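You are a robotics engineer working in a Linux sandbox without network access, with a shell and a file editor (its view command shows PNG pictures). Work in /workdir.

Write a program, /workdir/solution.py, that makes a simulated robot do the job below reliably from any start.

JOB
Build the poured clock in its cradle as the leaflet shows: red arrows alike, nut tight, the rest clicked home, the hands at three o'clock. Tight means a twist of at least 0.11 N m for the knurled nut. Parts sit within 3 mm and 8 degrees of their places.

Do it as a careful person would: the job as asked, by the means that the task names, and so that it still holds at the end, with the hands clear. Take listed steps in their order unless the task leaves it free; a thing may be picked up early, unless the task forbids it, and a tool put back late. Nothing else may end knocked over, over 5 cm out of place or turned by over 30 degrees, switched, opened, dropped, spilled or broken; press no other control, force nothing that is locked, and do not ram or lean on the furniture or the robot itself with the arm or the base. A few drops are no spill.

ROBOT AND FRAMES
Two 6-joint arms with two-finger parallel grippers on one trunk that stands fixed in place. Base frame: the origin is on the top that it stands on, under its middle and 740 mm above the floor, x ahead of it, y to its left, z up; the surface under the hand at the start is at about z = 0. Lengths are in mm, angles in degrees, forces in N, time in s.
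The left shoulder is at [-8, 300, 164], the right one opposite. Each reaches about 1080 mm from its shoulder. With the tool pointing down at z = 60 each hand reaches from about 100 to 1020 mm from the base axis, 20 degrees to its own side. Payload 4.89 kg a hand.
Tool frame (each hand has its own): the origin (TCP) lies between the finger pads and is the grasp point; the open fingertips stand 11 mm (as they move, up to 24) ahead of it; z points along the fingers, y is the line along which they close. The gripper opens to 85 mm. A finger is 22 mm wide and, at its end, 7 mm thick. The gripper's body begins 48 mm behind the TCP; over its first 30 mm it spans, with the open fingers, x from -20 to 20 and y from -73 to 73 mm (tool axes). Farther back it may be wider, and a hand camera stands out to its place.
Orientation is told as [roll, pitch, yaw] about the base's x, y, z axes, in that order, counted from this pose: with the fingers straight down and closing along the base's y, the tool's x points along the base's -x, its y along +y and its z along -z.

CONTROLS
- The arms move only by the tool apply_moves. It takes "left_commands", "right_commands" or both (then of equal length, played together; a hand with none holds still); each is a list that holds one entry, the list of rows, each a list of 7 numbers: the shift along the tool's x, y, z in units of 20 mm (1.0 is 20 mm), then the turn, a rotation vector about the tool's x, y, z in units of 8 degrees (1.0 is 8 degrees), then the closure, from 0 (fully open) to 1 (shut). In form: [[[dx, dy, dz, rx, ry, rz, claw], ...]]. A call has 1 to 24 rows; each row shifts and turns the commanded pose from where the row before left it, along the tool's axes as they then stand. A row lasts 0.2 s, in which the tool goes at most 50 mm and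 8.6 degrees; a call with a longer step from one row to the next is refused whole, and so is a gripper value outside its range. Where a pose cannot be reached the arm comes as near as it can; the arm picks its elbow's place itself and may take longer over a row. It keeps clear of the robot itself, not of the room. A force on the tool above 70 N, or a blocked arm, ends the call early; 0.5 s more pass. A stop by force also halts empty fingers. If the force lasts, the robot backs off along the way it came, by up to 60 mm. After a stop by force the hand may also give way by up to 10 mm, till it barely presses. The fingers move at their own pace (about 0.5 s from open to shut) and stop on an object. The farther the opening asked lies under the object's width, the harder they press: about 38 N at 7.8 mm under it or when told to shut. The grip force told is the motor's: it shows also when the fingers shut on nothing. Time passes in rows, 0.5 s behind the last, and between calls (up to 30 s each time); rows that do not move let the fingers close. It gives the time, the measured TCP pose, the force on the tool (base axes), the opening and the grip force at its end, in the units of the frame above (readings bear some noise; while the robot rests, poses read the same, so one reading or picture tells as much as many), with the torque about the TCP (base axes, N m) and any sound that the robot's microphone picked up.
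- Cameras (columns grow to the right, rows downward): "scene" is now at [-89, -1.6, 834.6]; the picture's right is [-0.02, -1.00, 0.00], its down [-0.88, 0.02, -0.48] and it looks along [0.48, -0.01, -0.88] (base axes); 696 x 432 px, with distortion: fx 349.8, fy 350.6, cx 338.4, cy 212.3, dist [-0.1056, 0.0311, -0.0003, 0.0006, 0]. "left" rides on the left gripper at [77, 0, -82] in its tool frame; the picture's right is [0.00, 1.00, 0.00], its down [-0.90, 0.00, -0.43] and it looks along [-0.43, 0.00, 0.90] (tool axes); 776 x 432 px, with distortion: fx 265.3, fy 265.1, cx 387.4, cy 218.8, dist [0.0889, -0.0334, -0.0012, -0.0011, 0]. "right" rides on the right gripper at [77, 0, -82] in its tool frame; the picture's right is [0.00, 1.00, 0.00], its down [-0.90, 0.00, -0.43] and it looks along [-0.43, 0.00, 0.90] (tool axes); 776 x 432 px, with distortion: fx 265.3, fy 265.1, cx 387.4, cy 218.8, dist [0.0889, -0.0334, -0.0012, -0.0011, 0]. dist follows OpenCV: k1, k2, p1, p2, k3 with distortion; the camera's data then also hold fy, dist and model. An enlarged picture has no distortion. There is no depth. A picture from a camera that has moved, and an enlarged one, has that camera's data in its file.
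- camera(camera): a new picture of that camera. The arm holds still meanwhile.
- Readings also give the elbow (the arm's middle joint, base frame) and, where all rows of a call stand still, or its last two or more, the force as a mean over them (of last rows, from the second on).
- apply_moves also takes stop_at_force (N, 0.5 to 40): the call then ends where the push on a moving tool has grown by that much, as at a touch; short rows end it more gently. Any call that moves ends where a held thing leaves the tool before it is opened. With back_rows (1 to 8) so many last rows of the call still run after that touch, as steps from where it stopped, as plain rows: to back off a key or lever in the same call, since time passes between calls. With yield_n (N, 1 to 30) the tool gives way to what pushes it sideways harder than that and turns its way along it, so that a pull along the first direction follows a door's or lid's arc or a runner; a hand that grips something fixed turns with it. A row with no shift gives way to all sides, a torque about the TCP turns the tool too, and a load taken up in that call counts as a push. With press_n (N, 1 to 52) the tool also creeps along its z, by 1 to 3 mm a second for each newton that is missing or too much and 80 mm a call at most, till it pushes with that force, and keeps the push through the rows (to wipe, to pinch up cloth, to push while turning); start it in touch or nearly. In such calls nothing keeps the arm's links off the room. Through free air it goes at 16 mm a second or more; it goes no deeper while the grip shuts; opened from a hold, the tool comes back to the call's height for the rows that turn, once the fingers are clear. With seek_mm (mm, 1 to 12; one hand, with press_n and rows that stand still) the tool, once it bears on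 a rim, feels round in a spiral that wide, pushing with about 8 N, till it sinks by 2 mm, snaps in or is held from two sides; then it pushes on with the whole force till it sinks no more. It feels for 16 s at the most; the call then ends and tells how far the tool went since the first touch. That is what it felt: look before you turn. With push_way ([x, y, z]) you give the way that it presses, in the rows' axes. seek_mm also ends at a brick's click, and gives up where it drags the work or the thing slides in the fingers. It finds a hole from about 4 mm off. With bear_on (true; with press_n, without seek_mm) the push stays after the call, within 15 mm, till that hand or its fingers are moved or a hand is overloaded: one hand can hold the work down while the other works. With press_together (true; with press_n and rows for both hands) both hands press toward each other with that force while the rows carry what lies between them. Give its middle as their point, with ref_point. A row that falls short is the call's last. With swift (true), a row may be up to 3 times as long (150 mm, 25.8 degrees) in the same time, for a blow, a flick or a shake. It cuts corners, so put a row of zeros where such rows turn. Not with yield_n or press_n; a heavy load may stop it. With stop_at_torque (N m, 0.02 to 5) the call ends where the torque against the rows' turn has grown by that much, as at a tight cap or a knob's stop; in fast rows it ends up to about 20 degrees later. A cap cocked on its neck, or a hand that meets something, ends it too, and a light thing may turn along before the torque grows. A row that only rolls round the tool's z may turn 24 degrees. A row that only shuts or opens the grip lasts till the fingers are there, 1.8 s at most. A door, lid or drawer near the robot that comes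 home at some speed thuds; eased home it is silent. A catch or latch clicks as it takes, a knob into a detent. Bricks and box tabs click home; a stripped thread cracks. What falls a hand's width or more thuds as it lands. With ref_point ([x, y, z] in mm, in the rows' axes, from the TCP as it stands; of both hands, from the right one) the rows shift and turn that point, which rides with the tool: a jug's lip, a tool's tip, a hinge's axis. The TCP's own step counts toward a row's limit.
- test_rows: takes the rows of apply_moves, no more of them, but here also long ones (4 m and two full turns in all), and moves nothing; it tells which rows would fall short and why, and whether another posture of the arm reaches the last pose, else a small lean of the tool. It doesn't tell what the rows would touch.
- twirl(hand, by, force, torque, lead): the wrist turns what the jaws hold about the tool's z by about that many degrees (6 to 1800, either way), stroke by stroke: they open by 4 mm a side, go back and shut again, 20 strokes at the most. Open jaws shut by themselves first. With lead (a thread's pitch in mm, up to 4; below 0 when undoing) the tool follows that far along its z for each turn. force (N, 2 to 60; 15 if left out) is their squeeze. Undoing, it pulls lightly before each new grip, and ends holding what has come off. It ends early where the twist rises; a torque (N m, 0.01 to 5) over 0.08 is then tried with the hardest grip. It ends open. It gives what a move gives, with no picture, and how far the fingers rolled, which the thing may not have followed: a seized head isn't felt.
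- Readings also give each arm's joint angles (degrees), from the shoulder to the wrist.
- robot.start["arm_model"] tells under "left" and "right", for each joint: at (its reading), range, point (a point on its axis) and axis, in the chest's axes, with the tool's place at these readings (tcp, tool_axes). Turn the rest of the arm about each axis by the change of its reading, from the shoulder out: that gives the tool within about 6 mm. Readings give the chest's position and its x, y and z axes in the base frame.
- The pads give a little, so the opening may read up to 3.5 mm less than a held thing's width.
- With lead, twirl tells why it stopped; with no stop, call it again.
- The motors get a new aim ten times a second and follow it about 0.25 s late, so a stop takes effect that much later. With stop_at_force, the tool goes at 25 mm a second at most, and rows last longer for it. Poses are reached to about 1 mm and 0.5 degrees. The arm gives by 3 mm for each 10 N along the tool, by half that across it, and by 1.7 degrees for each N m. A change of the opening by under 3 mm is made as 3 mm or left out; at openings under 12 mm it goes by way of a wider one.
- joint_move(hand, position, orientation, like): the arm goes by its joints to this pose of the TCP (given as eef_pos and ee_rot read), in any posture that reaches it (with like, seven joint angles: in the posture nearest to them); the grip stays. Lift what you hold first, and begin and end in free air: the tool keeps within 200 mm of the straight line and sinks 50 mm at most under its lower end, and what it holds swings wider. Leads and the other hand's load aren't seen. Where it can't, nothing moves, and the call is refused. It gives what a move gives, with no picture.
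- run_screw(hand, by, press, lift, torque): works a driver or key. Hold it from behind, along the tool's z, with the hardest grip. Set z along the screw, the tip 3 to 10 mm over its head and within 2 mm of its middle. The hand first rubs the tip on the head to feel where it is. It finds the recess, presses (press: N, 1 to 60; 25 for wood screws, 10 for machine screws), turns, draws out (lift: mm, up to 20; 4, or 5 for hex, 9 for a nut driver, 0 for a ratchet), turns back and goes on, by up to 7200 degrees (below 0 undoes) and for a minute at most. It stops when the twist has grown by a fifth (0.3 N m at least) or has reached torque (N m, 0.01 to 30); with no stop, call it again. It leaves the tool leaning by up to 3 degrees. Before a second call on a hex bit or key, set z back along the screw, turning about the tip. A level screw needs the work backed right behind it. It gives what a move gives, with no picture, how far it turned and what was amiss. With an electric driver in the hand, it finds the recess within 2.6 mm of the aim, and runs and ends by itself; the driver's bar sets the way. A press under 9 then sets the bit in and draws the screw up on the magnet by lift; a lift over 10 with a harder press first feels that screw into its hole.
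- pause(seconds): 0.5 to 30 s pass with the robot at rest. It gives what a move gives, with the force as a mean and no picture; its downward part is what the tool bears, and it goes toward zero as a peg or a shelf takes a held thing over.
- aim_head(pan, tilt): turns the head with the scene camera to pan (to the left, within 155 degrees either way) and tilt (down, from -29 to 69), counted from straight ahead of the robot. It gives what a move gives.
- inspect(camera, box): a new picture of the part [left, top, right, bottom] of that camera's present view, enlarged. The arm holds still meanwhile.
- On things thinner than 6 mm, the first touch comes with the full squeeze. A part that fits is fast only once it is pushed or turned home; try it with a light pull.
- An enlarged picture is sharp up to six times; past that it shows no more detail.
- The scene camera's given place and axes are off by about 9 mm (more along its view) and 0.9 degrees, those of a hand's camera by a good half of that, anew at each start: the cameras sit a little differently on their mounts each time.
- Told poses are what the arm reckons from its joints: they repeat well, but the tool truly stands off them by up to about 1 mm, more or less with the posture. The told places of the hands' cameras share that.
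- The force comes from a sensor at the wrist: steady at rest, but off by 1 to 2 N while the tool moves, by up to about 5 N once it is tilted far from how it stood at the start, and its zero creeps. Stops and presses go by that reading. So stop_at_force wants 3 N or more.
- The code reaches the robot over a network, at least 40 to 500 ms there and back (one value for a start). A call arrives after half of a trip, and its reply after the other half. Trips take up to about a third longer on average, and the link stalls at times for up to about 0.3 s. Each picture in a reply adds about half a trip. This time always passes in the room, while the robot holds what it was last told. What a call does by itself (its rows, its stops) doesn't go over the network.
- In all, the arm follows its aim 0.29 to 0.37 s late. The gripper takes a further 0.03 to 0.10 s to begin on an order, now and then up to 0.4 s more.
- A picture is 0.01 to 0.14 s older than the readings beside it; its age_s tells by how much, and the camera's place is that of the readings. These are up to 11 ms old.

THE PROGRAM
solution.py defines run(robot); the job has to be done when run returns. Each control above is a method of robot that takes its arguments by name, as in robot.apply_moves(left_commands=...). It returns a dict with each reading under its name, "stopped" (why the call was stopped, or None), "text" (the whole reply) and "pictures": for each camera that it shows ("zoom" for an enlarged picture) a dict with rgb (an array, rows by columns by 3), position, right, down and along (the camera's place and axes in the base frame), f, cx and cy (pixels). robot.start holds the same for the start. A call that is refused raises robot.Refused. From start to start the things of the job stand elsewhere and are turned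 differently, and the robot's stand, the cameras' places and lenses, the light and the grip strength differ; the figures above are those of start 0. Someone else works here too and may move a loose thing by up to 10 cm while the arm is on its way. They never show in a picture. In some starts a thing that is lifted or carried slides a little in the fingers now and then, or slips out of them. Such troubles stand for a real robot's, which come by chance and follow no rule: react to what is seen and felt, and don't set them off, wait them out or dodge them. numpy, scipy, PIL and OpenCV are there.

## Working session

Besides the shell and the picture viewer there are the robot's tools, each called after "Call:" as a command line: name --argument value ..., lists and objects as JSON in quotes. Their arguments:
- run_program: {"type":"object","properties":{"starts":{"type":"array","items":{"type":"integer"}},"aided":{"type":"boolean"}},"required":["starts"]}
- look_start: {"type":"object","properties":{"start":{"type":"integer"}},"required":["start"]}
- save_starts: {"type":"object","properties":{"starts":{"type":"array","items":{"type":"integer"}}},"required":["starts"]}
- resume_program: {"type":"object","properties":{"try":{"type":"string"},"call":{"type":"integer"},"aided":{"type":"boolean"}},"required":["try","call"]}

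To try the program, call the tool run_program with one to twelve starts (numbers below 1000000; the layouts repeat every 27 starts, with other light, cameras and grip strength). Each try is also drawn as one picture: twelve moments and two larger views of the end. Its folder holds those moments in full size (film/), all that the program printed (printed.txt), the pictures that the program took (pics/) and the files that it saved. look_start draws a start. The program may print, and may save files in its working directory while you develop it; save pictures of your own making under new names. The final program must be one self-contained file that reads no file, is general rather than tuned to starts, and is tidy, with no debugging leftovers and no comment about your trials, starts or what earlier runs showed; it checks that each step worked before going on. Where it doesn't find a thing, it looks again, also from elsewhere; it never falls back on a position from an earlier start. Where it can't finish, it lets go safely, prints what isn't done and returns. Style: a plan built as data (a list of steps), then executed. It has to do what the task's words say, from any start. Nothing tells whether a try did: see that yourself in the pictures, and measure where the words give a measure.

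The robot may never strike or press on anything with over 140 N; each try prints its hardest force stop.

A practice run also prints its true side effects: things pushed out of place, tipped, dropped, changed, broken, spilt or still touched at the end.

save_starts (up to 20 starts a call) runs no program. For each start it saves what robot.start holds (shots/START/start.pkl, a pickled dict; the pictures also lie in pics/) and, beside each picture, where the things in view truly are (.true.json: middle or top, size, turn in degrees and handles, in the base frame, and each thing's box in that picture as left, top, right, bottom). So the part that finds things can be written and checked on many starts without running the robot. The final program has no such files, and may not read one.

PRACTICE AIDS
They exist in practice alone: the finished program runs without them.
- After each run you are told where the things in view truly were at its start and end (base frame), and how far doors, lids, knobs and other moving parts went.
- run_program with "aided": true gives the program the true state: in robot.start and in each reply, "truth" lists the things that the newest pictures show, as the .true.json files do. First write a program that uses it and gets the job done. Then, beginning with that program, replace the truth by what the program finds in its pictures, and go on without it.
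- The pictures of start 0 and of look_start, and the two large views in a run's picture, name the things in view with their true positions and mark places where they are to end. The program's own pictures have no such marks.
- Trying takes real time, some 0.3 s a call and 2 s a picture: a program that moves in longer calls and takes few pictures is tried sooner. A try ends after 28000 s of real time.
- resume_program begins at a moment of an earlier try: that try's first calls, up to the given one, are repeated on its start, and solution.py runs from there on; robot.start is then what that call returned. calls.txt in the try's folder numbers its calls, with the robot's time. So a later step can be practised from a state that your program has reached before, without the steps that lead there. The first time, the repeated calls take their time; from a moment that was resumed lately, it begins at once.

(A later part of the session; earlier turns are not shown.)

```bash
cd /workdir; cat src/30_view.py src/32_fit.py src/33_outline.py src/34_find.py
```

```text
# ---------------------------------------------------------------- pictures

@dataclass
class View:
    """A picture with its camera; the camera's axes are right, down and along."""

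    rgb: np.ndarray
    camera: Pose
    focal: np.ndarray
    centre: np.ndarray
    dist: np.ndarray

    @classmethod
    def of(cls, picture):
        axes = Rotation.from_matrix(np.array([picture[k] for k in ("right", "down", "along")]).T).as_matrix()
        return cls(np.asarray(picture["rgb"]), Pose(np.array(picture["position"], float), axes),
                   vec(picture["f"], picture.get("fy", picture["f"])), vec(picture["cx"], picture["cy"]),
                   np.array(picture.get("dist", np.zeros(5)), float))

    def mounted(self, correction):
        return replace(self, camera=Pose(self.camera.to_base(correction.p), self.camera.R @ correction.R))

    def project(self, points):
        local = self.camera.to_local(points)
        depth = np.maximum(local[..., 2], 1e-3)
        x, y = local[..., 0] / depth, local[..., 1] / depth
        if self.dist.any():
            k1, k2, p1, p2, k3 = self.dist
            r = np.minimum(x * x + y * y, 3.0)
            gain = 1 + r * (k1 + r * (k2 + r * k3))
            x, y = x * gain + 2 * p1 * x * y + p2 * (r + 2 * x * x), y * gain + p1 * (r + 2 * y * y) + 2 * p2 * x * y
        return np.stack([x, y], -1) * self.focal + self.centre

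    def shows(self, points, margin=2):
        uv = self.project(points)
        return ((uv >= margin) & (uv <= vec(*self.rgb.shape[1::-1]) - 1 - margin)).all(-1)

    def on_level(self, point, z):
        """Where the line of sight through a point meets another height."""
        ray = point - self.camera.p
        return self.camera.p + ray * (z - self.camera.p[2]) / ray[..., 2:]

    def sample(self, points):
        uv = self.project(points).astype(np.float32)
        return cv2.remap(self.rgb, uv[..., 0], uv[..., 1], cv2.INTER_LINEAR, borderMode=cv2.BORDER_REPLICATE)


class Plan:
    """A picture redrawn on a plane: rows run along the frame's x, columns along its y."""

    def __init__(self, view, frame, half, step):
        self.frame, self.step = frame, step
        self.half = np.round(np.broadcast_to(half, 2) / step).astype(int)
        rows, cols = np.mgrid[:2 * self.half[0] + 1, :2 * self.half[1] + 1]
        self.points = self.point(rows, cols)
        self.seen = view.shows(self.points)
        self.rgb = view.sample(self.points).astype(np.float32)

    def point(self, row, col):
        x, y = (row - self.half[0]) * self.step, (col - self.half[1]) * self.step
        return self.frame.to_base(np.stack([x, y, np.zeros_like(x)], -1))

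    def pixel(self, points):
        return self.frame.to_local(points)[..., :2] / self.step + self.half


# ---------------------------------------------------------------- measuring in pictures

def shades(rgb):
    """Logarithmic brightness, so that contrast does not depend on the light."""
    return np.log(np.asarray(rgb, np.float32) + 6.0)


def light(rgb):
    """Brightness in proportion to the light, in which blur leaves an edge where it is."""
    return (np.asarray(rgb, np.float32) / 255) ** 2


def tones_of(rgb):
    """Brightness, yellowness and redness, weighted so that a step in each tells about as much."""
    red, green, blue = np.moveaxis(np.log(cv2.GaussianBlur(np.asarray(rgb, np.float32), (0, 0), 0.9) + 25), -1, 0)
    return np.stack([0.3 * (green + blue), 1.5 * (red - blue), 1.5 * (red - green)], -1)


def disc_mean(image, radius, hole=0.0):
    reach = np.arange(-np.ceil(radius), np.ceil(radius) + 1)
    distance = np.hypot(*np.meshgrid(reach, reach))
    kernel = np.clip(radius + 0.5 - distance, 0, 1) * (np.clip(distance - hole + 0.5, 0, 1) if hole else 1)
    return cv2.filter2D(image, -1, (kernel / kernel.sum()).astype(np.float32), borderType=cv2.BORDER_REPLICATE)


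def round_edges(plan, image, radius):
    """For each place, how much of a circle round it gets brighter outwards (1 all of it, -1 the reverse)."""
    image = cv2.GaussianBlur(image, (0, 0), 0.8)
    slopes = np.gradient(image / plan.step)
    length = np.hypot(*slopes) + 0.04
    reach = np.arange(-np.ceil(radius / plan.step) - 2, np.ceil(radius / plan.step) + 3)
    offsets = np.meshgrid(reach, reach, indexing="ij")
    distance = np.hypot(*offsets) + 1e-6
    ring = np.clip(1.2 - np.abs(distance - radius / plan.step), 0, 1)
    return plan.seen * sum(cv2.filter2D(slope / length, -1, (ring * offset / distance / ring.sum()).astype(np.float32))
                           for slope, offset in zip(slopes, offsets))


def match_pattern(plan, response, pattern, yaws):
    """The pose at which a pattern of points gathers most of a response, and the mean that it gathers."""
    best = (-np.inf, None)
    for yaw in yaws:
        total = np.zeros_like(response)
        for dx, dy, _ in pattern @ turn(UP, yaw).T / plan.step:
            total += cv2.warpAffine(response, np.float32([[1, 0, -dy], [0, 1, -dx]]), response.shape[::-1])
        peak = np.unravel_index(total.argmax(), total.shape)
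        if total[peak] > best[0]:
            best = (total[peak], Pose(plan.point(*peak), plan.frame.R @ turn(UP, yaw)))
    return best[1], best[0] / len(pattern)


def fit_circle(view, frame, radius, sign, reach, tone=lambda rgb: light(rgb).mean(-1)):
    """Centre and radius of a circular edge in a frame's plane, and the share of it that shows.

    The tone rises outwards where sign is 1 and falls where it is -1.
    """
    rays = circle(1.0, 48) @ frame.R.T
    centre, share = frame.p, 0.0
    for span in (reach, reach / 2):
        steps = np.linspace(radius - span, radius + span, 41)
        points = centre + rays[:, None] * steps[:, None]
        slope = sign * np.diff(cv2.GaussianBlur(tone(view.sample(points)), (0, 0), 1.5, sigmaY=0.6), axis=1)
        peak = slope.max(1, keepdims=True)
        weight = np.clip(slope - 0.6 * peak, 0, None) * (np.abs(np.arange(40) - slope.argmax(1)[:, None]) < 7) + 1e-9
        found = weight @ (steps[1:] + steps[:-1]) / 2 / weight.sum(1)
        good = view.shows(points).all(1) & (peak[:, 0] > max(0.2 * np.median(peak), 0))
        if good.sum() < 12:
            return centre, radius, 0.0
        terms = np.column_stack([rays @ frame.R[:, :2], np.ones(48)])[good]
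        fit = least_squares(lambda x: terms @ x - found[good], vec(0, 0, radius), loss="cauchy", f_scale=reach / 12)
        centre, radius, share = centre + frame.R[:, :2] @ fit.x[:2], fit.x[2], np.sum(np.abs(fit.fun) < reach / 6) / 48
    return centre, radius, share


def peak_near(plan, response, point, reach):
    near = np.linalg.norm(plan.points - point, axis=-1) < reach
    return plan.points[np.unravel_index(np.where(near, response, -np.inf).argmax(), response.shape)]


class Patch:
    """The part of a picture round a point, redrawn at a set scale (mm a pixel), with the edges in it."""

    def __init__(self, view, point, reach, scale):
        along = unit(point - view.camera.p)
        right = unit(np.cross(view.camera.R[:, 1], along))
        axes = np.stack([right, np.cross(along, right), along], 1)
        half = int(reach / scale)
        x, y = np.meshgrid(*[np.arange(-half, half + 1) * scale] * 2)
        points = Pose(point, axes).to_base(np.stack([x, y, 0 * x], -1))
        focal = norm(point - view.camera.p) / scale
        self.view = View(view.sample(points), Pose(view.camera.p, axes), vec(focal, focal), vec(half, half), np.zeros(5))
        self.scale, self.seen = scale, view.shows(points)
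        tones = tones_of(self.view.rgb)
        dy, dx = np.gradient(tones, axis=(0, 1))
        self.tensor = np.stack([dx * dx, dx * dy, dy * dy], -1).sum(2) * self.seen[..., None]
        self.floor = 0.012 + 2.5 * np.sqrt(np.median(self.tensor[..., 0] + self.tensor[..., 2]))
        self.gold = float(np.mean(tones[np.hypot(x, y) < 10, 1] > 0.85))
        self.figure = self.unlike_ground(tones, np.hypot(x, y) / reach)

    @staticmethod
    def unlike_ground(tones, radius):
        """From 0 to 1: how much each pixel differs from the colours round the patch's rim, shade apart."""
        ground = tones[radius > 0.85]
        change = tones[:, :, None] - ground[::len(ground) // 80]
        change[..., 0] = np.maximum(change[..., 0], 0) + np.maximum(-change[..., 0] - 0.4, 0)
        distance = np.sqrt(np.partition(np.einsum("...i,...i", change, change), 3, axis=-1)[..., 3])
        return np.clip(distance / max(0.8 * np.percentile(distance[radius < 0.6], 85), 0.08), 0, 1).astype(np.float32)

    @staticmethod
    def at(image, pixels):
        pixels = pixels.astype(np.float32)
        return cv2.remap(image, pixels[..., 0], pixels[..., 1], cv2.INTER_LINEAR)

    def edge(self, pixels, normals):
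        """How strong an edge runs across the normals at these pixels."""
        xx, xy, yy = np.moveaxis(self.at(self.tensor, pixels), -1, 0)
        x, y = normals[:, 0, None], normals[:, 1, None]
        across = np.maximum(xx * x * x + 2 * xy * x * y + yy * y * y, 0)
        return np.maximum(np.sqrt(across) - 1.2 * np.sqrt(np.maximum(xx + yy - across, 0)), 0)

    def contrast(self, pixels, normals):
        """From -1 to 1: whether the figure lies inside these pixels and the ground outside."""
        step = normals[:, None] * (0.35 / self.scale + 1.5)
        return self.at(self.figure, pixels - step) - self.at(self.figure, pixels + step)

    def support(self, pixels, normals, outer):
        """Up to 1: how well the picture bears out an edge at these pixels."""
        edge = self.edge(pixels, normals)
        edge = edge / (edge + self.floor)
        return np.where(outer[:, None], 0.6 * edge + 0.4 * self.contrast(pixels, normals), edge)


def outline(kind, pose, view, spacing):
    """The edges that a camera sees of a part: points in its frame, normals in the picture, which are its outline."""
    hulls, points, normals = [], [], []
    for piece in kind.pieces:
        pixels = view.project(pose.to_base(piece)).astype(np.float32)
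        order = cv2.convexHull(pixels, returnPoints=False)[:, 0]
        corners, sides = pixels[order], np.roll(pixels[order], -1, 0) - pixels[order]
        lengths = np.linalg.norm(sides, axis=1) + 1e-6
        outward = sides[:, ::-1] * [1, -1] / lengths[:, None]
        ends = np.cumsum(lengths)
        at = np.arange(spacing / 2, ends[-1], spacing)
        side = np.searchsorted(ends, at)
        share = ((ends[side] - at) / lengths[side])[:, None]
        hulls.append((outward, (outward * corners).sum(1)))
        points.append(piece[order][side] * share + piece[np.roll(order, -1)][side] * (1 - share))
        normals.append(outward[side])
    for i in range(len(points)):
        pixels = view.project(pose.to_base(points[i]))
        bare = np.ones(len(pixels), bool)
        for outward, limit in hulls[:i] + hulls[i + 1:]:
            bare &= (pixels @ outward.T - limit).max(1) > 0.8
        points[i], normals[i] = points[i][bare], normals[i][bare]
    outer = sum(map(len, points))
    for radius, z, facing in kind.rims:
        if facing * unit(pose.to_local(view.camera.p))[2] > 0.35:
            size = radius * view.focal[0] / norm(pose.p - view.camera.p)
            ring = circle(radius, max(8, int(4 * size / spacing))) + z * UP
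            pixels = view.project(pose.to_base(ring))
            sides = np.roll(pixels, -1, 0) - np.roll(pixels, 1, 0)
            points.append(ring)
            normals.append(sides[:, ::-1] * [1, -1] / np.linalg.norm(sides, axis=1, keepdims=True))
    return np.concatenate(points), np.concatenate(normals), np.arange(sum(map(len, points))) < outer


def resting(kind, tilt, yaw, spot):
    """The pose of a part that is tilted towards yaw and has its middle over a spot of a surface."""
    axes = turn(UP, yaw) @ turn(heading(90), tilt)
    middle = axes @ kind.middle
    return Pose(spot - at_height(middle, (kind.points @ axes.T)[:, 2].min()), axes)


def yaws_of(kind, tilt):
    if tilt % 180:
        return range(0, 360, 15)
    return range(0, 360 // kind.symmetry, 4) if kind.symmetry else [0]


def slide_to_fit(kind, pose, patch, reach):
    """Slides a part over its surface to where its outline fits a patch best; gives the fit and the pose."""
    points, normals, outer = outline(kind, pose, patch.view, 4.0)
    steps = np.arange(-int(reach / patch.scale), int(reach / patch.scale) + 1, 1.5)
    shifts = np.stack(np.meshgrid(steps, steps), -1).reshape(-1, 2)
    scores = patch.support(patch.view.project(pose.to_base(points))[:, None] + shifts, normals, outer).mean(0)
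    middle, camera = pose.to_base(kind.middle), patch.view.camera
    aside = camera.R[:, :2] @ shifts[scores.argmax()] * camera.to_local(middle)[2] / patch.view.focal[0]
    return scores.max(), pose.shifted(patch.view.on_level(middle + aside, middle[2]) - middle)


def refine(kind, pose, patches, slack):
    """Draws a part's outline onto the edges of the patches; slack tells how far (mm, degrees) the pose may be off."""
    middle = pose.to_base(kind.middle)

    def moved(x):
        return pose.turned(Rotation.from_rotvec(x[3:], degrees=True).as_matrix(), middle).shifted(x[:3])

    x = np.zeros(6)
    for reach in (5.0, 3.5, 2.5):
        terms, steps = [], np.arange(-reach, reach + 0.1, 0.5)
        for patch in patches:
            points, normals, outer = outline(kind, moved(x), patch.view, 3.0)
            pixels = patch.view.project(moved(x).to_base(points))
            across = pixels[:, None] + normals[:, None] * steps[:, None]
            strength = patch.edge(across, normals)
            strength[outer] *= np.clip(patch.contrast(across, normals)[outer], 0, 1) + 0.1
            weight = (strength * np.exp(-0.5 * (steps / reach) ** 2)) ** 6 + 1e-30
            best = strength.max(1)
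            terms.append((patch.view, points, normals, pixels + normals * (weight @ steps / weight.sum(1))[:, None],
                          best / (best + patch.floor)))

        def misfit(x):
            now = moved(x)
            edges = np.concatenate([((view.project(now.to_base(points)) - goals) * normals).sum(1) * trust
                                    for view, points, normals, goals, trust in terms])
            return np.concatenate([np.sign(edges) * np.sqrt(0.3 * np.log1p((edges / 0.7) ** 2)), x / slack])

        x = least_squares(misfit, x, max_nfev=6, x_scale=[1, 1, 1, 5, 5, 5]).x
    return fit_of(kind, moved(x), patches), moved(x)


def fit_of(kind, pose, patches):
    scores = []
    for patch in patches:
        points, normals, outer = outline(kind, pose, patch.view, 3.0)
        pixels = patch.view.project(pose.to_base(points))[:, None] + normals[:, None] * vec(-0.7, 0, 0.7)[:, None]
        scores.append(patch.support(pixels, normals, outer).max(1).mean())
    return float(np.mean(scores))


# ---------------------------------------------------------------- finding the fixtures

def rack_in(view, around, half, step):
    """Rough pose of the rack's top from its grid of holes, and the places where the holes show.

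    A camera that sits off along its view makes the rack seem higher or lower, so several heights are tried.
    """
    matches = []
    for rise in (0, 9, -9, 18, -18):
        plan = Plan(view, around.shifted(rise * UP), half, step)
        response = round_edges(plan, shades(plan.rgb).mean(-1), RACK_HOLE_RADIUS)
        matches.append((*match_pattern(plan, cv2.dilate(response, np.ones((5, 5))), RACK_HOLES, range(-20, 21, 2)), plan, response))
        if matches[-1][1] > 0.75:
            break
    rack, score, plan, response = max(matches, key=lambda match: match[1])
    if score < 0.55:
        return None, []
    return rack, [peak_near(plan, response, hole, 7) for hole in rack.to_base(RACK_HOLES)]


def rack_sighting(view, rack):
    """The rack's holes that a picture shows clearly: their places on the rack and in the picture."""
    found, holes = rack_in(view, rack, (85, 105), 0.7)
    if found is None:
        return None
    fits = [fit_circle(view, Pose(hole, found.R), RACK_HOLE_RADIUS, 1, 1.6) for hole in holes]
    clear = [i for i, (_, radius, share) in enumerate(fits) if share > 0.7 and abs(radius - RACK_HOLE_RADIUS) < 0.6]
    if len(clear) < 7:
        return None
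    return RACK_HOLES[clear], view.project(np.array([fits[i][0] for i in clear]))


def adjust_mounts(sightings, rack):
    """Solves for how the hand cameras truly sit, and for the rack's pose, from sightings of its holes."""
    def mounts(x):
        return {h: Pose(m[:3], Rotation.from_rotvec(m[3:], degrees=True).as_matrix())
                for h, m in zip(HANDS, x[:12].reshape(2, 6))}

    def misfit(x):
        placed, mount, slack = flat_pose(x[12:15], x[15]), mounts(x), x[16:].reshape(-1, 3)
        errors = [x[:12] / np.tile([4, 4, 7, 0.45, 0.45, 0.45], 2), [(x[14] - RACK_TOP) / 0.5], x[16:] / 0.3]
        for (hand, view, holes, pixels), shift in zip(sightings, slack):
            errors.append((view.mounted(mount[hand]).project(placed.to_base(holes) + shift) - pixels).ravel() / 0.25)
        return np.concatenate(errors)

    fit = least_squares(misfit, np.r_[np.zeros(12), rack.p, rack.yaw, np.zeros(3 * len(sightings))], loss="soft_l1")
    if np.median(np.abs(fit.fun)) > 1.5:
        raise Trouble("the views of the rack do not agree")
    return mounts(fit.x), flat_pose(fit.x[12:15], fit.x[15])


def redness(rgb):
    tone = shades(rgb)
    return tone[..., 0] - np.maximum(tone[..., 1], tone[..., 2])


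def ring_tone(rgb):
    return shades(rgb)[..., 0]


def face_in(view, around, half, step=1.0):
    """Rough pose of the face's top from its ring of sockets, up to a twelfth of a turn."""
    plan = Plan(view, around, half, step)
    tone = ring_tone(plan.rgb)
    response = np.minimum(-round_edges(plan, tone, RING_RADIUS), round_edges(plan, tone, SOCKET_RADIUS) + 0.3)
    face, score = match_pattern(plan, cv2.dilate(np.clip(response, 0, 1), np.ones((3, 3))), SOCKETS, np.arange(-15, 15, 1.5))
    return face if score > 0.25 else None


def ring_near(view, around):
    """The centre of the white ring round a socket that lies within a few mm of a frame's origin, or None."""
    plan = Plan(view, around, 14, 0.5)
    start = peak_near(plan, -round_edges(plan, ring_tone(plan.rgb), RING_RADIUS), around.p, 6)
    centre, radius, share = fit_circle(view, Pose(start, around.R), RING_RADIUS, -1, 1.3, lambda rgb: light(rgb)[..., 0])
    return centre if share > 0.6 and abs(radius - RING_RADIUS) < 0.5 else None


def face_from_rings(views, face):
    """Refines the face's pose on the white rings that the pictures show; tells how many it used."""
    rings = [(view, socket, ring_near(view, Pose(face.to_base(socket), face.R))) for view, socket in product(views, SOCKETS)]
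    seen = [(view, socket, view.project(centre)) for view, socket, centre in rings if centre is not None]
    if len(seen) < 3:
        return face, 0

    def moved(x):
        return Pose(face.p + x[:3], Rotation.from_rotvec(x[3:], degrees=True).as_matrix() @ face.R)

    def misfit(x):
        pose = moved(x)
        slack = vec(50, 50, 0.4, 0.2, 0.2, 50)
        return np.concatenate([x / slack] + [(view.project(pose.to_base(socket)) - pixel) / 0.5 for view, socket, pixel in seen])

    fit = least_squares(misfit, np.zeros(6), loss="soft_l1")
    return moved(fit.x), len(seen)


def by_arrow(view, face):
    """The face's pose turned so that its x runs along the red arrow, or None if the arrow does not show."""
    inside = vec([50, 0, 0], [54, 0, 0], [58, 0, 0], [62, 0, 0], [50, 4, 0], [50, -4, 0], [54, 3, 0], [54, -3, 0])
    poses = [Pose(face.p, face.R @ turn(UP, angle)) for angle in range(0, 360, 30)]
    points = np.array([pose.to_base(inside) for pose in poses])
    red = np.median(redness(view.sample(points)) * view.shows(points), axis=1)
    order = np.argsort(-red)
    return poses[order[0]] if red[order[0]] > 0.1 and red[order[0]] > red[order[1]] + 0.1 else None
```

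```bash
cd /workdir; cat src/35_spot.py src/40_rig.py
```

```text
def blueness(rgb):
    tone = shades(rgb)
    return tone[..., 2] - tone[..., 0]


def face_from_markers(view, face):
    """Refines the face's pose on the large markers, which are the least blue places near their sockets; or None."""
    heads = []
    for socket in SOCKETS[::3]:
        plan = Plan(view, Pose(face.to_base(socket + 7 * UP), face.R), 24, 0.4)
        heads.append(peak_near(plan, disc_mean(np.clip(-blueness(plan.rgb), -0.4, 0.0), 9.2 / plan.step), plan.frame.p, 12))
    twelve, three, six, nine = heads
    found = flat_pose(at_height(np.mean(heads, 0), face.p[2]), bearing(twelve - six + np.cross(UP, three - nine)))
    return found if max(map(apart, heads, found.to_base(SOCKETS[::3]))) < 2.5 else None


def cradle_in(view, around, half, step=3.0):
    """Rough centre of the cradle: a bluish plate with a pale nest in it and the pale table round it."""
    plan = Plan(view, around, half, step)
    tone = blueness(plan.rgb)
    response = disc_mean(tone, 98 / step, 60 / step) - np.maximum(disc_mean(tone, 24 / step), disc_mean(tone, 125 / step, 110 / step))
    return plan.points[np.unravel_index(response.argmax(), response.shape)] if response.max() > 0.15 else None


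def nest_yaw(view, rough):
    """Refines the cradle's yaw on the outer and inner edges of the nest's corners."""
    def tones(yaw, off):
        side = [(way * along, reach + off, NEST_TOP) for reach in (28.8, 34) for along in np.arange(18, reach - 1, 0.5) for way in (-1, 1)]
        return shades(view.sample(np.concatenate([flat_pose(rough.p, yaw + angle).to_base(side) for angle in range(0, 360, 90)])))

    def contrast(yaw):
        return sum(np.tanh(np.linalg.norm(tones(yaw, off) - tones(yaw, -off), axis=-1) / 0.4).mean() for off in (0.5, 1, 1.5))

    return max(rough.yaw + np.arange(-10, 10.1, 0.2), key=contrast)


def cradle_from(view, around):
    """The cradle's pose from the rim of its plate, its red arrow and its nest, or None."""
    centre = cradle_in(view, flat_pose(around, 0), 170)
    if centre is None:
        return None
    for reach in (24, 4):
        centre, radius, share = fit_circle(view, flat_pose(centre, 0), PLATE_RADIUS, -1, reach, blueness)
    plan = Plan(view, flat_pose(centre, 0), 105, 0.5)
    red = cv2.GaussianBlur(redness(plan.rgb), (0, 0), 1) * (np.abs(np.linalg.norm(plan.points - centre, axis=-1) - 86) < 16)
    arrow = plan.points[red > 0.65 * red.max()]
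    if share < 0.55 or abs(radius - PLATE_RADIUS) > 1.5 or red.max() < 0.45 or len(arrow) < 50 or arrow.std(0).max() > 9:
        return None
    rough = flat_pose(at_height(centre, 0), bearing(arrow.mean(0) - centre))
    return flat_pose(rough.p, nest_yaw(view, rough))


def leaflet_in(view, around):
    """The middle of the leaflet's foot, where the table's yellow ends along a line of its width, or None."""
    plan = Plan(view, around, (70, 320), 2.0)
    tone = cv2.GaussianBlur(blueness(plan.rgb), (0, 0), 1)
    paper = np.clip((tone - np.median(tone[:10])) / 0.2, 0, 1) * plan.seen
    step = np.zeros_like(paper)
    step[8:-2] = paper[10:] - (paper[6:-4] + paper[:-10]) / 2
    foot, score = match_pattern(plan, step, np.outer(np.linspace(-LEAFLET_HALF, LEAFLET_HALF, 85), heading(90)), range(-8, 9))
    return foot if score > 0.85 else None


def blade_in(view, kind, hub):
    """By how much the white blade of a clock's hand is turned away from the x of its hub's frame, or None."""
    corners = kind.pieces[1][3::4]
    along = np.arange(16, corners[-1, 0] - 3)
    edge = np.column_stack([along, np.interp(along, *corners[:, :2].T), np.full(len(along), 2)])

    def whiteness(angle, wider):
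        points = np.concatenate([(edge + (0, wider, 0)) * (1, side, 1) for side in (-1, 1)])
        return shades(view.sample(flat_pose(hub.p, hub.yaw + angle).to_base(points))) @ (2, 0, -1)

    angles = np.arange(-45, 45.1, 0.5)
    scores = np.array([np.tanh((whiteness(angle, -1.5) - whiteness(angle, 1.5)) / 0.15).mean() for angle in angles])
    return float(angles[scores > 0.9 * scores.max()].mean()) if scores.max() > 0.6 else None


# ---------------------------------------------------------------- finding the loose parts

LEAST_FIT = {SMALL: 0.42, HOUR_HAND: 0.38, MINUTE_HAND: 0.38, MOVEMENT: 0.42, WASHER: 0.66}


def covered(plan, view, solids, margin):
    """Where solids stand in front of a plan's plane."""
    mask = np.zeros(plan.seen.shape, np.uint8)
    for solid in solids:
        corners = solid.corners
        corners[:, 2] = np.minimum(corners[:, 2], view.camera.p[2] - 20)
        pixels = plan.pixel(view.on_level(corners, plan.frame.p[2]))[:, ::-1]
        cv2.fillConvexPoly(mask, cv2.convexHull(pixels.round().astype(np.int32)), 1)
    return cv2.distanceTransform(1 - mask, cv2.DIST_L2, 3) <= margin / plan.step


def standing_out(tones):
    """From 0 to 1: how much each place differs from nearly all of a ring round it, as a part does and an edge does not."""
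    distances = []
    for dx, dy, _ in circle(15, 24):
        shifted = cv2.warpAffine(tones, np.float32([[1, 0, dx], [0, 1, dy]]), tones.shape[1::-1], borderMode=cv2.BORDER_REPLICATE)
        distances.append(((tones - shifted) ** 2).sum(-1))
    return cv2.medianBlur(np.minimum(np.sqrt(np.partition(distances, 4, axis=0)[4]), 0.3), 5) / 0.3


@dataclass
class Blob:
    """Something that may be a part: where its line of sight passes, what it could be, and along which way it lies."""

    point: np.ndarray
    kinds: list
    yaws: list = None


class Sweep:
    """A picture searched, over the table or over the face, for places that have the size and the colour of a part."""

    def __init__(self, view, centre, walls):
        self.view = view
        self.plan = Plan(view, flat_pose(centre + 8 * UP, 0), 260, 1.2)
        self.free = (cv2.erode(self.plan.seen.astype(np.uint8), np.ones((7, 7))) > 0) & ~covered(self.plan, view, walls, 2)
        self.tones = tones_of(self.plan.rgb)
        self.black = self.unusual = np.zeros(self.free.shape, np.float32)

    def against(self, ground):
        """Brightness, yellowness and redness over those of some ground."""
        return np.moveaxis(self.tones - np.median(self.tones[ground if ground.any() else self.plan.seen], 0), -1, 0)

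    @classmethod
    def of_table(cls, view, centre, room, own):
        sweep = cls(view, at_height(centre, 0), room.walls + own)
        bright, yellow, red = sweep.against(sweep.free & ~covered(sweep.plan, view, room.stands, 5))
        pale = (yellow > -0.9) & (bright > -0.5) & ((yellow < -0.18) & (red < -0.02) | (bright > 0.12))
        sweep.black = np.float32((bright < -0.18) & (yellow < -0.3))
        sweep.unusual = standing_out(sweep.tones) * (pale | (yellow > 0.3))
        return sweep

    @classmethod
    def of_face(cls, view, room, own):
        rings = [Solid.rod(room.face, x, y, RING_RADIUS - 2, -1, 0) for x, y, _ in SOCKETS]
        sweep = cls(view, room.face.p, [solid for thing in room.fitted for solid in thing.solids] + rings + own)
        sweep.free &= covered(sweep.plan, view, room.disc, 0)
        sweep.unusual = np.clip((sweep.against(sweep.free)[1] - 0.9) / 0.3, 0, 1)
        return sweep

    def peak(self, response, least):
        cell = np.unravel_index(response.argmax(), response.shape)
        return cell if response[cell] > least else None

    def misses(self, thing):
        """Whether a part's place is in plain sight and empty."""
        spot = self.view.on_level(thing.middle, self.plan.frame.p[2])
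        near = np.linalg.norm(self.plan.points - spot, axis=-1) < min(thing.kind.reach, 20)
        signs = self.black if thing.kind is MOVEMENT else self.unusual
        return (-12 < thing.foot - self.plan.frame.p[2] < 20 and apart(spot, self.plan.frame.p) < 200
                and self.free[near].all() and signs[near].mean() < 0.15)

    def hide(self, solids):
        self.free &= ~covered(self.plan, self.view, solids, 3)

    def blobs(self, faintest):
        """Yields, for one place after the other, the blobs that it could belong to."""
        boxes = disc_mean(self.black * self.free, 22, 6) - disc_mean(self.black, 50, 42)
        while (cell := self.peak(boxes, 0.4)) is not None:
            yield [Blob(self.plan.points[cell], [MOVEMENT])]
            boxes *= self.away_from(cell) > 60
        untried = np.ones(self.free.shape, bool)
        while (cell := self.peak(untried * self.strength(), faintest)) is not None:
            yield self.long_blob(cell) + [Blob(self.plan.points[cell], SMALL_KINDS)]
            untried &= self.away_from(cell) > 14

    def away_from(self, cell):
        return np.linalg.norm(self.plan.points - self.plan.points[cell], axis=-1)

    def strength(self):
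        unusual = np.float32(self.unusual * self.free)
        return disc_mean(unusual, 4.5) + 0.1 * disc_mean(unusual, 8)

    def long_blob(self, cell):
        """The pale stretch that a place belongs to, if it is as long and as narrow as a hand of the clock."""
        near = self.away_from(cell) < 7
        alike = np.linalg.norm(self.tones - np.percentile(self.tones[near], (80, 30, 30), axis=0).diagonal(), axis=-1) < 0.25
        labels = cv2.connectedComponents(alike.astype(np.uint8))[1]
        points = self.plan.points[labels == np.bincount(labels[near], alike[near]).argmax()]
        axes = np.linalg.eigh(np.cov(points.T, bias=True))[1].T
        along = points @ axes[2]
        if not 50 < np.ptp(along) < 105 or np.ptp(points @ axes[1]) > 26:
            return []
        yaws = bearing(axes[2]) + np.add.outer((0, 180), np.arange(-6, 7, 3)).ravel()
        return [Blob(points[[along.argmin(), along.argmax()]].mean(0), POINTERS, yaws)]


def supported(room, kind, pose, view):
    """The poses along a part's line of sight in which it rests on a floor."""
    middle, points = pose.to_base(kind.middle), pose.to_base(kind.points)
    foot, poses = points[:, 2].min(), []
    for floor in room.floors:
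        shift = view.on_level(middle, middle[2] + floor.top - foot) - middle
        low = points[points[:, 2] < foot + 1] + shift
        low = np.concatenate([low, (low + low.mean(0)) / 2, [low.mean(0)]])
        if floor.distance(low).min() < 1.5 and clearance(room.floors, points + shift).min() > -3:
            if not any(abs(other.p[2] - pose.p[2] - shift[2]) < 0.1 for other in poses):
                poses.append(pose.shifted(shift))
    return poses


def identify(room, views, blob):
    """The part that fits a blob best in pictures from one or more places; None if no part fits well."""
    best = None
    for _ in range(3):
        best = max([*filter(None, [best]), *fits_near(room, views, blob)], key=lambda thing: thing.fit, default=None)
        if not best or norm(views[0].on_level(best.middle, blob.point[2]) - blob.point) < 0.45 * best.kind.reach:
            break
        blob = replace(blob, point=best.middle)
    return best if best and best.fit > LEAST_FIT.get(best.kind, 0.62) else None


def fits_near(room, views, blob):
    """Parts whose outlines fit the pictures close to a blob."""
    spot = views[0].on_level(blob.point, room.level(blob.point) + 6) - 6 * UP
    reach = max(kind.reach for kind in blob.kinds) + 11
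    scale = max(1.0, reach / 36)
    rough = [Patch(view, spot + 6 * UP, reach + 4 * i, 0.5 * scale) for i, view in enumerate(views)]
    gold = max(patch.gold for patch in rough)
    guesses = []
    for kind in room.still_loose(blob.kinds):
        if kind.colour == "gold" and gold < 0.04 or kind.colour == "silver" and gold > 0.25:
            continue
        for tilt in kind.tilts:
            yaws = yaws_of(kind, tilt) if blob.yaws is None else blob.yaws
            fits = [slide_to_fit(kind, resting(kind, tilt, yaw, spot), rough[0], 8 * scale ** 2) for yaw in yaws]
            for _, pose in sorted(fits, key=lambda fit: -fit[0])[:3]:
                guesses += [(fit_of(kind, on, rough) - unlikeliness(kind, tilt), kind, tilt, on)
                            for on in supported(room, kind, pose, views[0])]
    guesses = sorted(guesses, key=lambda guess: -guess[0])[:6]
    things = []
    for _, kind, tilt, pose in guesses:
        fine = [Patch(view, pose.to_base(kind.middle), reach - 3, 0.28 * scale) for view in views]
        fit, pose = refine(kind, pose, fine, slack_of(kind, tilt, len(views)))
        thing = Thing(kind, pose, fit - unlikeliness(kind, tilt) / len(views), len(views) > 1)
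        if abs(thing.tilt - tilt) < 20 and any(in_plain_sight(room, thing, view) and right_length(thing, view) for view in views):
            things.append(thing)
    return things


def in_plain_sight(room, thing, view):
    """Whether a picture shows all of a part, and not the red arrow or a stand's edge that looks like a washer."""
    edge_on = thing.kind is WASHER and unit(thing.pose.to_local(view.camera.p))[2] < 0.5
    arrow = redness(view.sample(thing.middle[None, None])).max() > 0.7
    return view.shows(thing.pose.to_base(thing.kind.points)).all() and not (edge_on or arrow or room.hidden(view.camera.p, thing.middle[None]))


def right_length(thing, view):
    """Whether a blade ends where it should: only that of the minute hand goes on to 65 mm from the hub."""
    if thing.kind not in POINTERS:
        return True
    line = thing.pose.to_base(np.outer(np.arange(30, 65), heading(0)) + 2 * UP)
    tones = tones_of(view.sample(line[None]))[0]
    return view.shows(line).all() and (norm(tones[:10].mean(0) - tones[-10:].mean(0)) < 0.2) == (thing.kind is MINUTE_HAND)


def unlikeliness(kind, tilt):
    """What is taken off the fit of an attitude in which a part seldom comes to rest."""
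    return 0.0 if tilt == kind.tilts[0] or kind is WASHER else 0.07 if tilt % 90 else 0.04


def slack_of(kind, tilt, views):
    leaning = 8 if tilt % 90 else 4 if kind.symmetry == 1 and views > 1 else 1
    return vec(5, 5, 0.3 if leaning == 1 else 1, leaning, leaning, 30)


# ---------------------------------------------------------------- moving and looking

class Rig:
    """The robot's controls in terms of base-frame poses."""

    def __init__(self, robot):
        self.robot = robot
        self.state = dict(robot.start)
        chest = Pose(np.array(self.state["chest position"]), np.array(self.state["chest axes"]).T)
        self.arms = {h: Arm(self.state["arm_model"][h], chest) for h in HANDS}
        self.aim = {h: self.pose(h) for h in HANDS}
        self.claw = {h: 1 - min(self.gap(h), FULL_GAP) / FULL_GAP for h in HANDS}
        self.lens = {name: View.of(picture) for name, picture in self.state["pictures"].items()}
        self.mount = {h: Pose(self.pose(h).to_local(self.lens[h].camera.p), self.pose(h).R.T @ self.lens[h].camera.R)
                      for h in HANDS}
        self.lay_by = {h: [Pose(at_height(arm.base + 440 * heading(SIDE[h] * angle), min(330 + 3 * angle, 550)), tool_down(0))
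                           for angle in range(25, 116, 5)] for h, arm in self.arms.items()}
        self.tall = []
        self.clicked = False
        self.correction = {name: Pose(np.zeros(3), np.eye(3)) for name in self.lens}

    def parked(self, hand):
        """Whether an arm is at the end of its lay-by: swung outwards, where it leaves the table to the other."""
        return norm(self.aim[hand].p - self.lay_by[hand][-1].p) < 20

    def pose(self, hand):
        angles = Rotation.from_euler("xyz", self.state[hand + "_ee_rot"], degrees=True)
        return Pose(np.array(self.state[hand + "_eef_pos"], float), angles.as_matrix() @ tool_down(0))

    def gap(self, hand):
        return self.state[hand + "_finger_gap"]

    def force(self, hand):
        return np.array(self.state.get(hand + "_mean force", self.state[hand + "_force"]), float)

    def call(self, control, **arguments):
        reply = getattr(self.robot, control)(**arguments)
        if "time_s" in reply:
            self.state = reply
        self.clicked |= bool(re.search("snap|click", str(reply.get("heard"))))
        return reply

    def row(self, hand, start, end):
        shift, spin = start.to_local(end.p) / 20, turn_between(start.R, end.R) / 8
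        return [float(x) for x in (*shift, *spin, self.claw[hand])]

    def play(self, paths, rest=0, **options):
        """Runs one row to each pose of the paths; tells why it ended early, or None."""
        count = max(len(path) for path in paths.values()) + rest
        paths = {h: [self.aim[h]] + path + [(path or [self.aim[h]])[-1]] * (count - len(path)) for h, path in paths.items()}
        for first in range(0, count, 24):
            last = min(first + 24, count)
            rows = {h + "_commands": [[self.row(h, *path[i:i + 2]) for i in range(first, last)]]
                    for h, path in paths.items()}
            stopped = self.call("apply_moves", **rows, **options)["stopped"]
            row = re.search(r"row (\d+).*on the row's line", stopped or "")
            for hand, path in paths.items():
                now, self.aim[hand] = self.pose(hand), path[last]
                if row:
                    self.aim[hand] = nearest_on(path[first:first + int(row[1]) + 1], now)
                elif stopped or "press_n" in options:
                    self.aim[hand] = now
                elif norm(now.p - path[last].p) > 16 or norm(turn_between(now.R, path[last].R)) > 5:
                    self.aim[hand], stopped = now, "fell short"
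            if "left the tool" in (stopped or ""):
                raise Lost("a part slipped out of the fingers")
            if stopped:
                return stopped
        return None

    @staticmethod
    def line(start, end, step=45.0, spin=8.0):
        change = turn_between(start.R, end.R)
        count = int(max(1, np.ceil(norm(end.p - start.p) / step), np.ceil(norm(change) / spin)))
        return [between(start, end, t) for t in np.arange(1, count + 1) / count]

    def move(self, hand, pose, step=45.0, rest=0, **options):
        return self.play({hand: self.line(self.aim[hand], pose, step)}, rest, **options)

    def move_both(self, goals, step, rest=0, **options):
        """Takes both hands in step along straight lines."""
        shares = np.linspace(0, 1, max(len(self.line(self.aim[h], goals[h], step)) for h in HANDS) + 1)[1:]
        return self.play({h: [between(self.aim[h], goals[h], share) for share in shares] for h in HANDS}, rest, **options)

    def settle(self, hand, pose):
        """Brings a hand in free air to a pose, making up for any drift of the commanded pose."""
        for _ in range(2):
            now = self.pose(hand)
            if norm(now.p - pose.p) < 0.8 and norm(turn_between(now.R, pose.R)) < 0.45:
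                return
            if norm(self.aim[hand].p - pose.p) < 0.01 and norm(turn_between(self.aim[hand].R, pose.R)) < 0.01:
                self.aim[hand] = between(self.aim[hand], now, 0.75)
            self.move(hand, pose, rest=2)

    def touch(self, hand, pose, force=4.0, step=3.0):
        """Goes gently to a pose or until something is in the way; tells how far short of it the hand is."""
        self.move(hand, pose, step, stop_at_force=force)
        if norm(self.pose(hand).p - self.aim[hand].p) > 2:
            self.aim[hand] = self.pose(hand)
        return norm(self.aim[hand].p - pose.p)

    def press(self, hand, force, rows=8, **options):
        """Pushes straight down with a force."""
        down = [float(x) for x in -self.aim[hand].R[2]]
        return self.play({hand: [self.aim[hand]] * rows}, press_n=force, push_way=down, **options)

    def withdraw(self, hand, shift):
        """Moves off whatever the hand bears on, and learns where the commanded pose has got to."""
        self.move(hand, self.aim[hand].shifted(shift), step=20, rest=2)
        self.aim[hand] = self.pose(hand)

    def reaches(self, hand, pose, solids):
        """Whether an arm can take a pose with its links clear of the other, parked arm and of some solids."""
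        arm, other = self.arms[hand], OTHER[hand]
        if not arm.can_take(pose):
            return False
        points, radii = arm.balls(pose)
        outer = arm.links[:, 0] > 2
        whole = np.r_[points, pose.to_base(hand_outline())], np.r_[radii, np.zeros(len(hand_outline()))]
        return ((clearance(solids, points[outer]) - radii[outer]).min() > 12
                and gap_between(*whole, *self.arms[other].balls(self.lay_by[other][-1])) > 58)

    def can_follow(self, paths, solids=()):
        """Whether the joints allow the paths, and the robot stays clear of itself, of all that is tall and of some solids."""
        rows = {}
        for hand, path in paths.items():
            arm, path = self.arms[hand], [self.aim[hand]] + path
            angles = [arm.solve(pose) for pose in path]
            if any(q is None for q in angles) or np.abs(np.diff(angles, axis=0)).max() > 45:
                return False
            if min(arm.room(pose) for pose in path[1:]) < min(1.5, arm.room(path[0])):
                return False
            first, *points = [pose.to_base(hand_skin(40, 12)) for pose in path]
            if clearance(self.tall, points).min() < 4:
                return False
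            if any(solid.distance(points).min() < min(12, solid.distance(first).min() - 1) for solid in solids):
                return False
            path = [path[i] for i in np.unique(np.linspace(0, len(path) - 1, 25).round().astype(int))]
            rows[hand + "_commands"] = [[self.row(hand, a, b) for a, b in zip(path, path[1:])]]
        try:
            return "short" not in self.call("test_rows", **rows)["text"]
        except self.robot.Refused:
            return False

    def route(self, hand, goal, then=(), height=TRAVEL_HEIGHT, solids=()):
        """A path to a pose from which those in then can follow; over everything on the table, or lower and clear of solids."""
        way_out = self.lay_by[hand][::-1] if self.parked(hand) else []
        start = [self.aim[hand], *way_out][-1]
        (lean0, yaw0), (lean1, yaw1) = lean_and_yaw(start.R), lean_and_yaw(goal.R)
        if apart(start.p, goal.p) < 12 and norm(turn_between(start.R, goal.R)) < 12:
            height = 0.0
        height += 2.5 * max(norm(lean0) - 45, norm(lean1) - 45, 0)
        first, last = (at_height(p, max(p[2], height)) for p in (start.p, goal.p))
        onward = [p for a, b in zip([goal, *then], then) for p in self.line(a, b)]
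        middle = (first + last) / 2
        detours = [middle, vec(330, middle[1], middle[2]), vec(280, SIDE[hand] * 130, middle[2] + 40),
                   vec(380, middle[1] * 0.6, middle[2] + 90)]
        for via, swing in product(detours, sorted(wrap(yaw1 - yaw0) + vec(-360, 0, 360), key=abs)[:2]):
            length = norm(via - first) + norm(last - via)
            count = int(np.ceil(max(length / 42, (abs(swing) + norm(lean1 - lean0)) / 8, 1)))
            knot = norm(via - first) / max(length, 1e-6)
            path = way_out + (self.line(start, Pose(first, start.R)) if norm(first - start.p) > 1 else [])
            for t in np.arange(1, count + 1) / count:
                p = [np.interp(t, [0, knot, 1], column) for column in np.array([first, via, last]).T]
                lean = Rotation.from_rotvec(lean0 + (lean1 - lean0) * t, degrees=True).as_matrix()
                path.append(Pose(np.array(p), lean @ tool_down(yaw0 + swing * t)))
            path += self.line(path[-1], goal) if norm(last - goal.p) > 1 else []
            if self.can_follow({hand: path + onward}, solids):
                return path
        return None

    def travel(self, hand, goal, rest=0):
        path = self.route(hand, goal)
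        if path is None:
            raise Trouble(f"the {hand} hand has no way to {goal.p.round()}")
        self.follow(hand, path, rest)

    def follow(self, hand, path, rest=0):
        stopped = self.play({hand: path}, rest)
        if stopped:
            raise Trouble(f"the {hand} hand was held up: {stopped}")

    def park(self, hand):
        if self.parked(hand):
            return
        gate, *onward = self.lay_by[hand]
        if not (path := self.route(hand, gate, onward)):
            self.move(hand, Pose(at_height(self.aim[hand].p, gate.p[2]), self.aim[hand].R))
            self.call("joint_move", hand=hand, position=list(map(float, gate.p)), orientation=[0, 0, 0],
                      like=list(map(float, np.insert(self.arms[hand].solve(gate), 2, 0))))
            self.aim[hand], path = self.pose(hand), [gate]
        self.follow(hand, path + onward)

    def by_nearness(self, point):
        """The hands, the one that suits a point best first."""
        return sorted(HANDS, key=lambda hand: apart(point, self.arms[hand].base) + 70 * self.parked(hand))

    def twirl(self, hand, angle, torque, lead):
        """Turns what is between the jaws stroke by stroke; tells whether it got as tight as asked."""
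        reply = self.call("twirl", hand=hand, by=angle, force=15, torque=torque, lead=lead)
        self.aim[hand] = self.pose(hand)
        self.set_gap(hand, self.gap(hand))
        return "rose to the torque" in (reply["stopped"] or "")

    def set_gap(self, hand, gap):
        self.claw[hand] = float(np.clip(1 - gap / FULL_GAP, 0, 1))

    def grip(self, hand, gap):
        self.set_gap(hand, gap)
        self.play({hand: [self.aim[hand]]})
        return self.gap(hand)

    def camera_at(self, hand, pose):
        mount = self.mount[hand]
        return replace(self.lens[hand], camera=Pose(pose.to_base(mount.p), pose.R @ mount.R))

    def look(self, camera, point=None, zoom=1.0):
        """A picture of that camera, enlarged round a point."""
        lens = self.lens[camera]
        if camera in HANDS:
            lens = self.camera_at(camera, self.pose(camera)).mounted(self.correction[camera])
        size = vec(*lens.rgb.shape[1::-1])
        half = size / zoom / 2
        middle = size / 2 if point is None else np.clip(lens.project(point), half, size - half)
        reply = self.call("inspect", camera=camera, box=[float(x) for x in (*(middle - half), *(middle + half))])
        return View.of(reply["pictures"]["zoom"]).mounted(self.correction[camera])
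```

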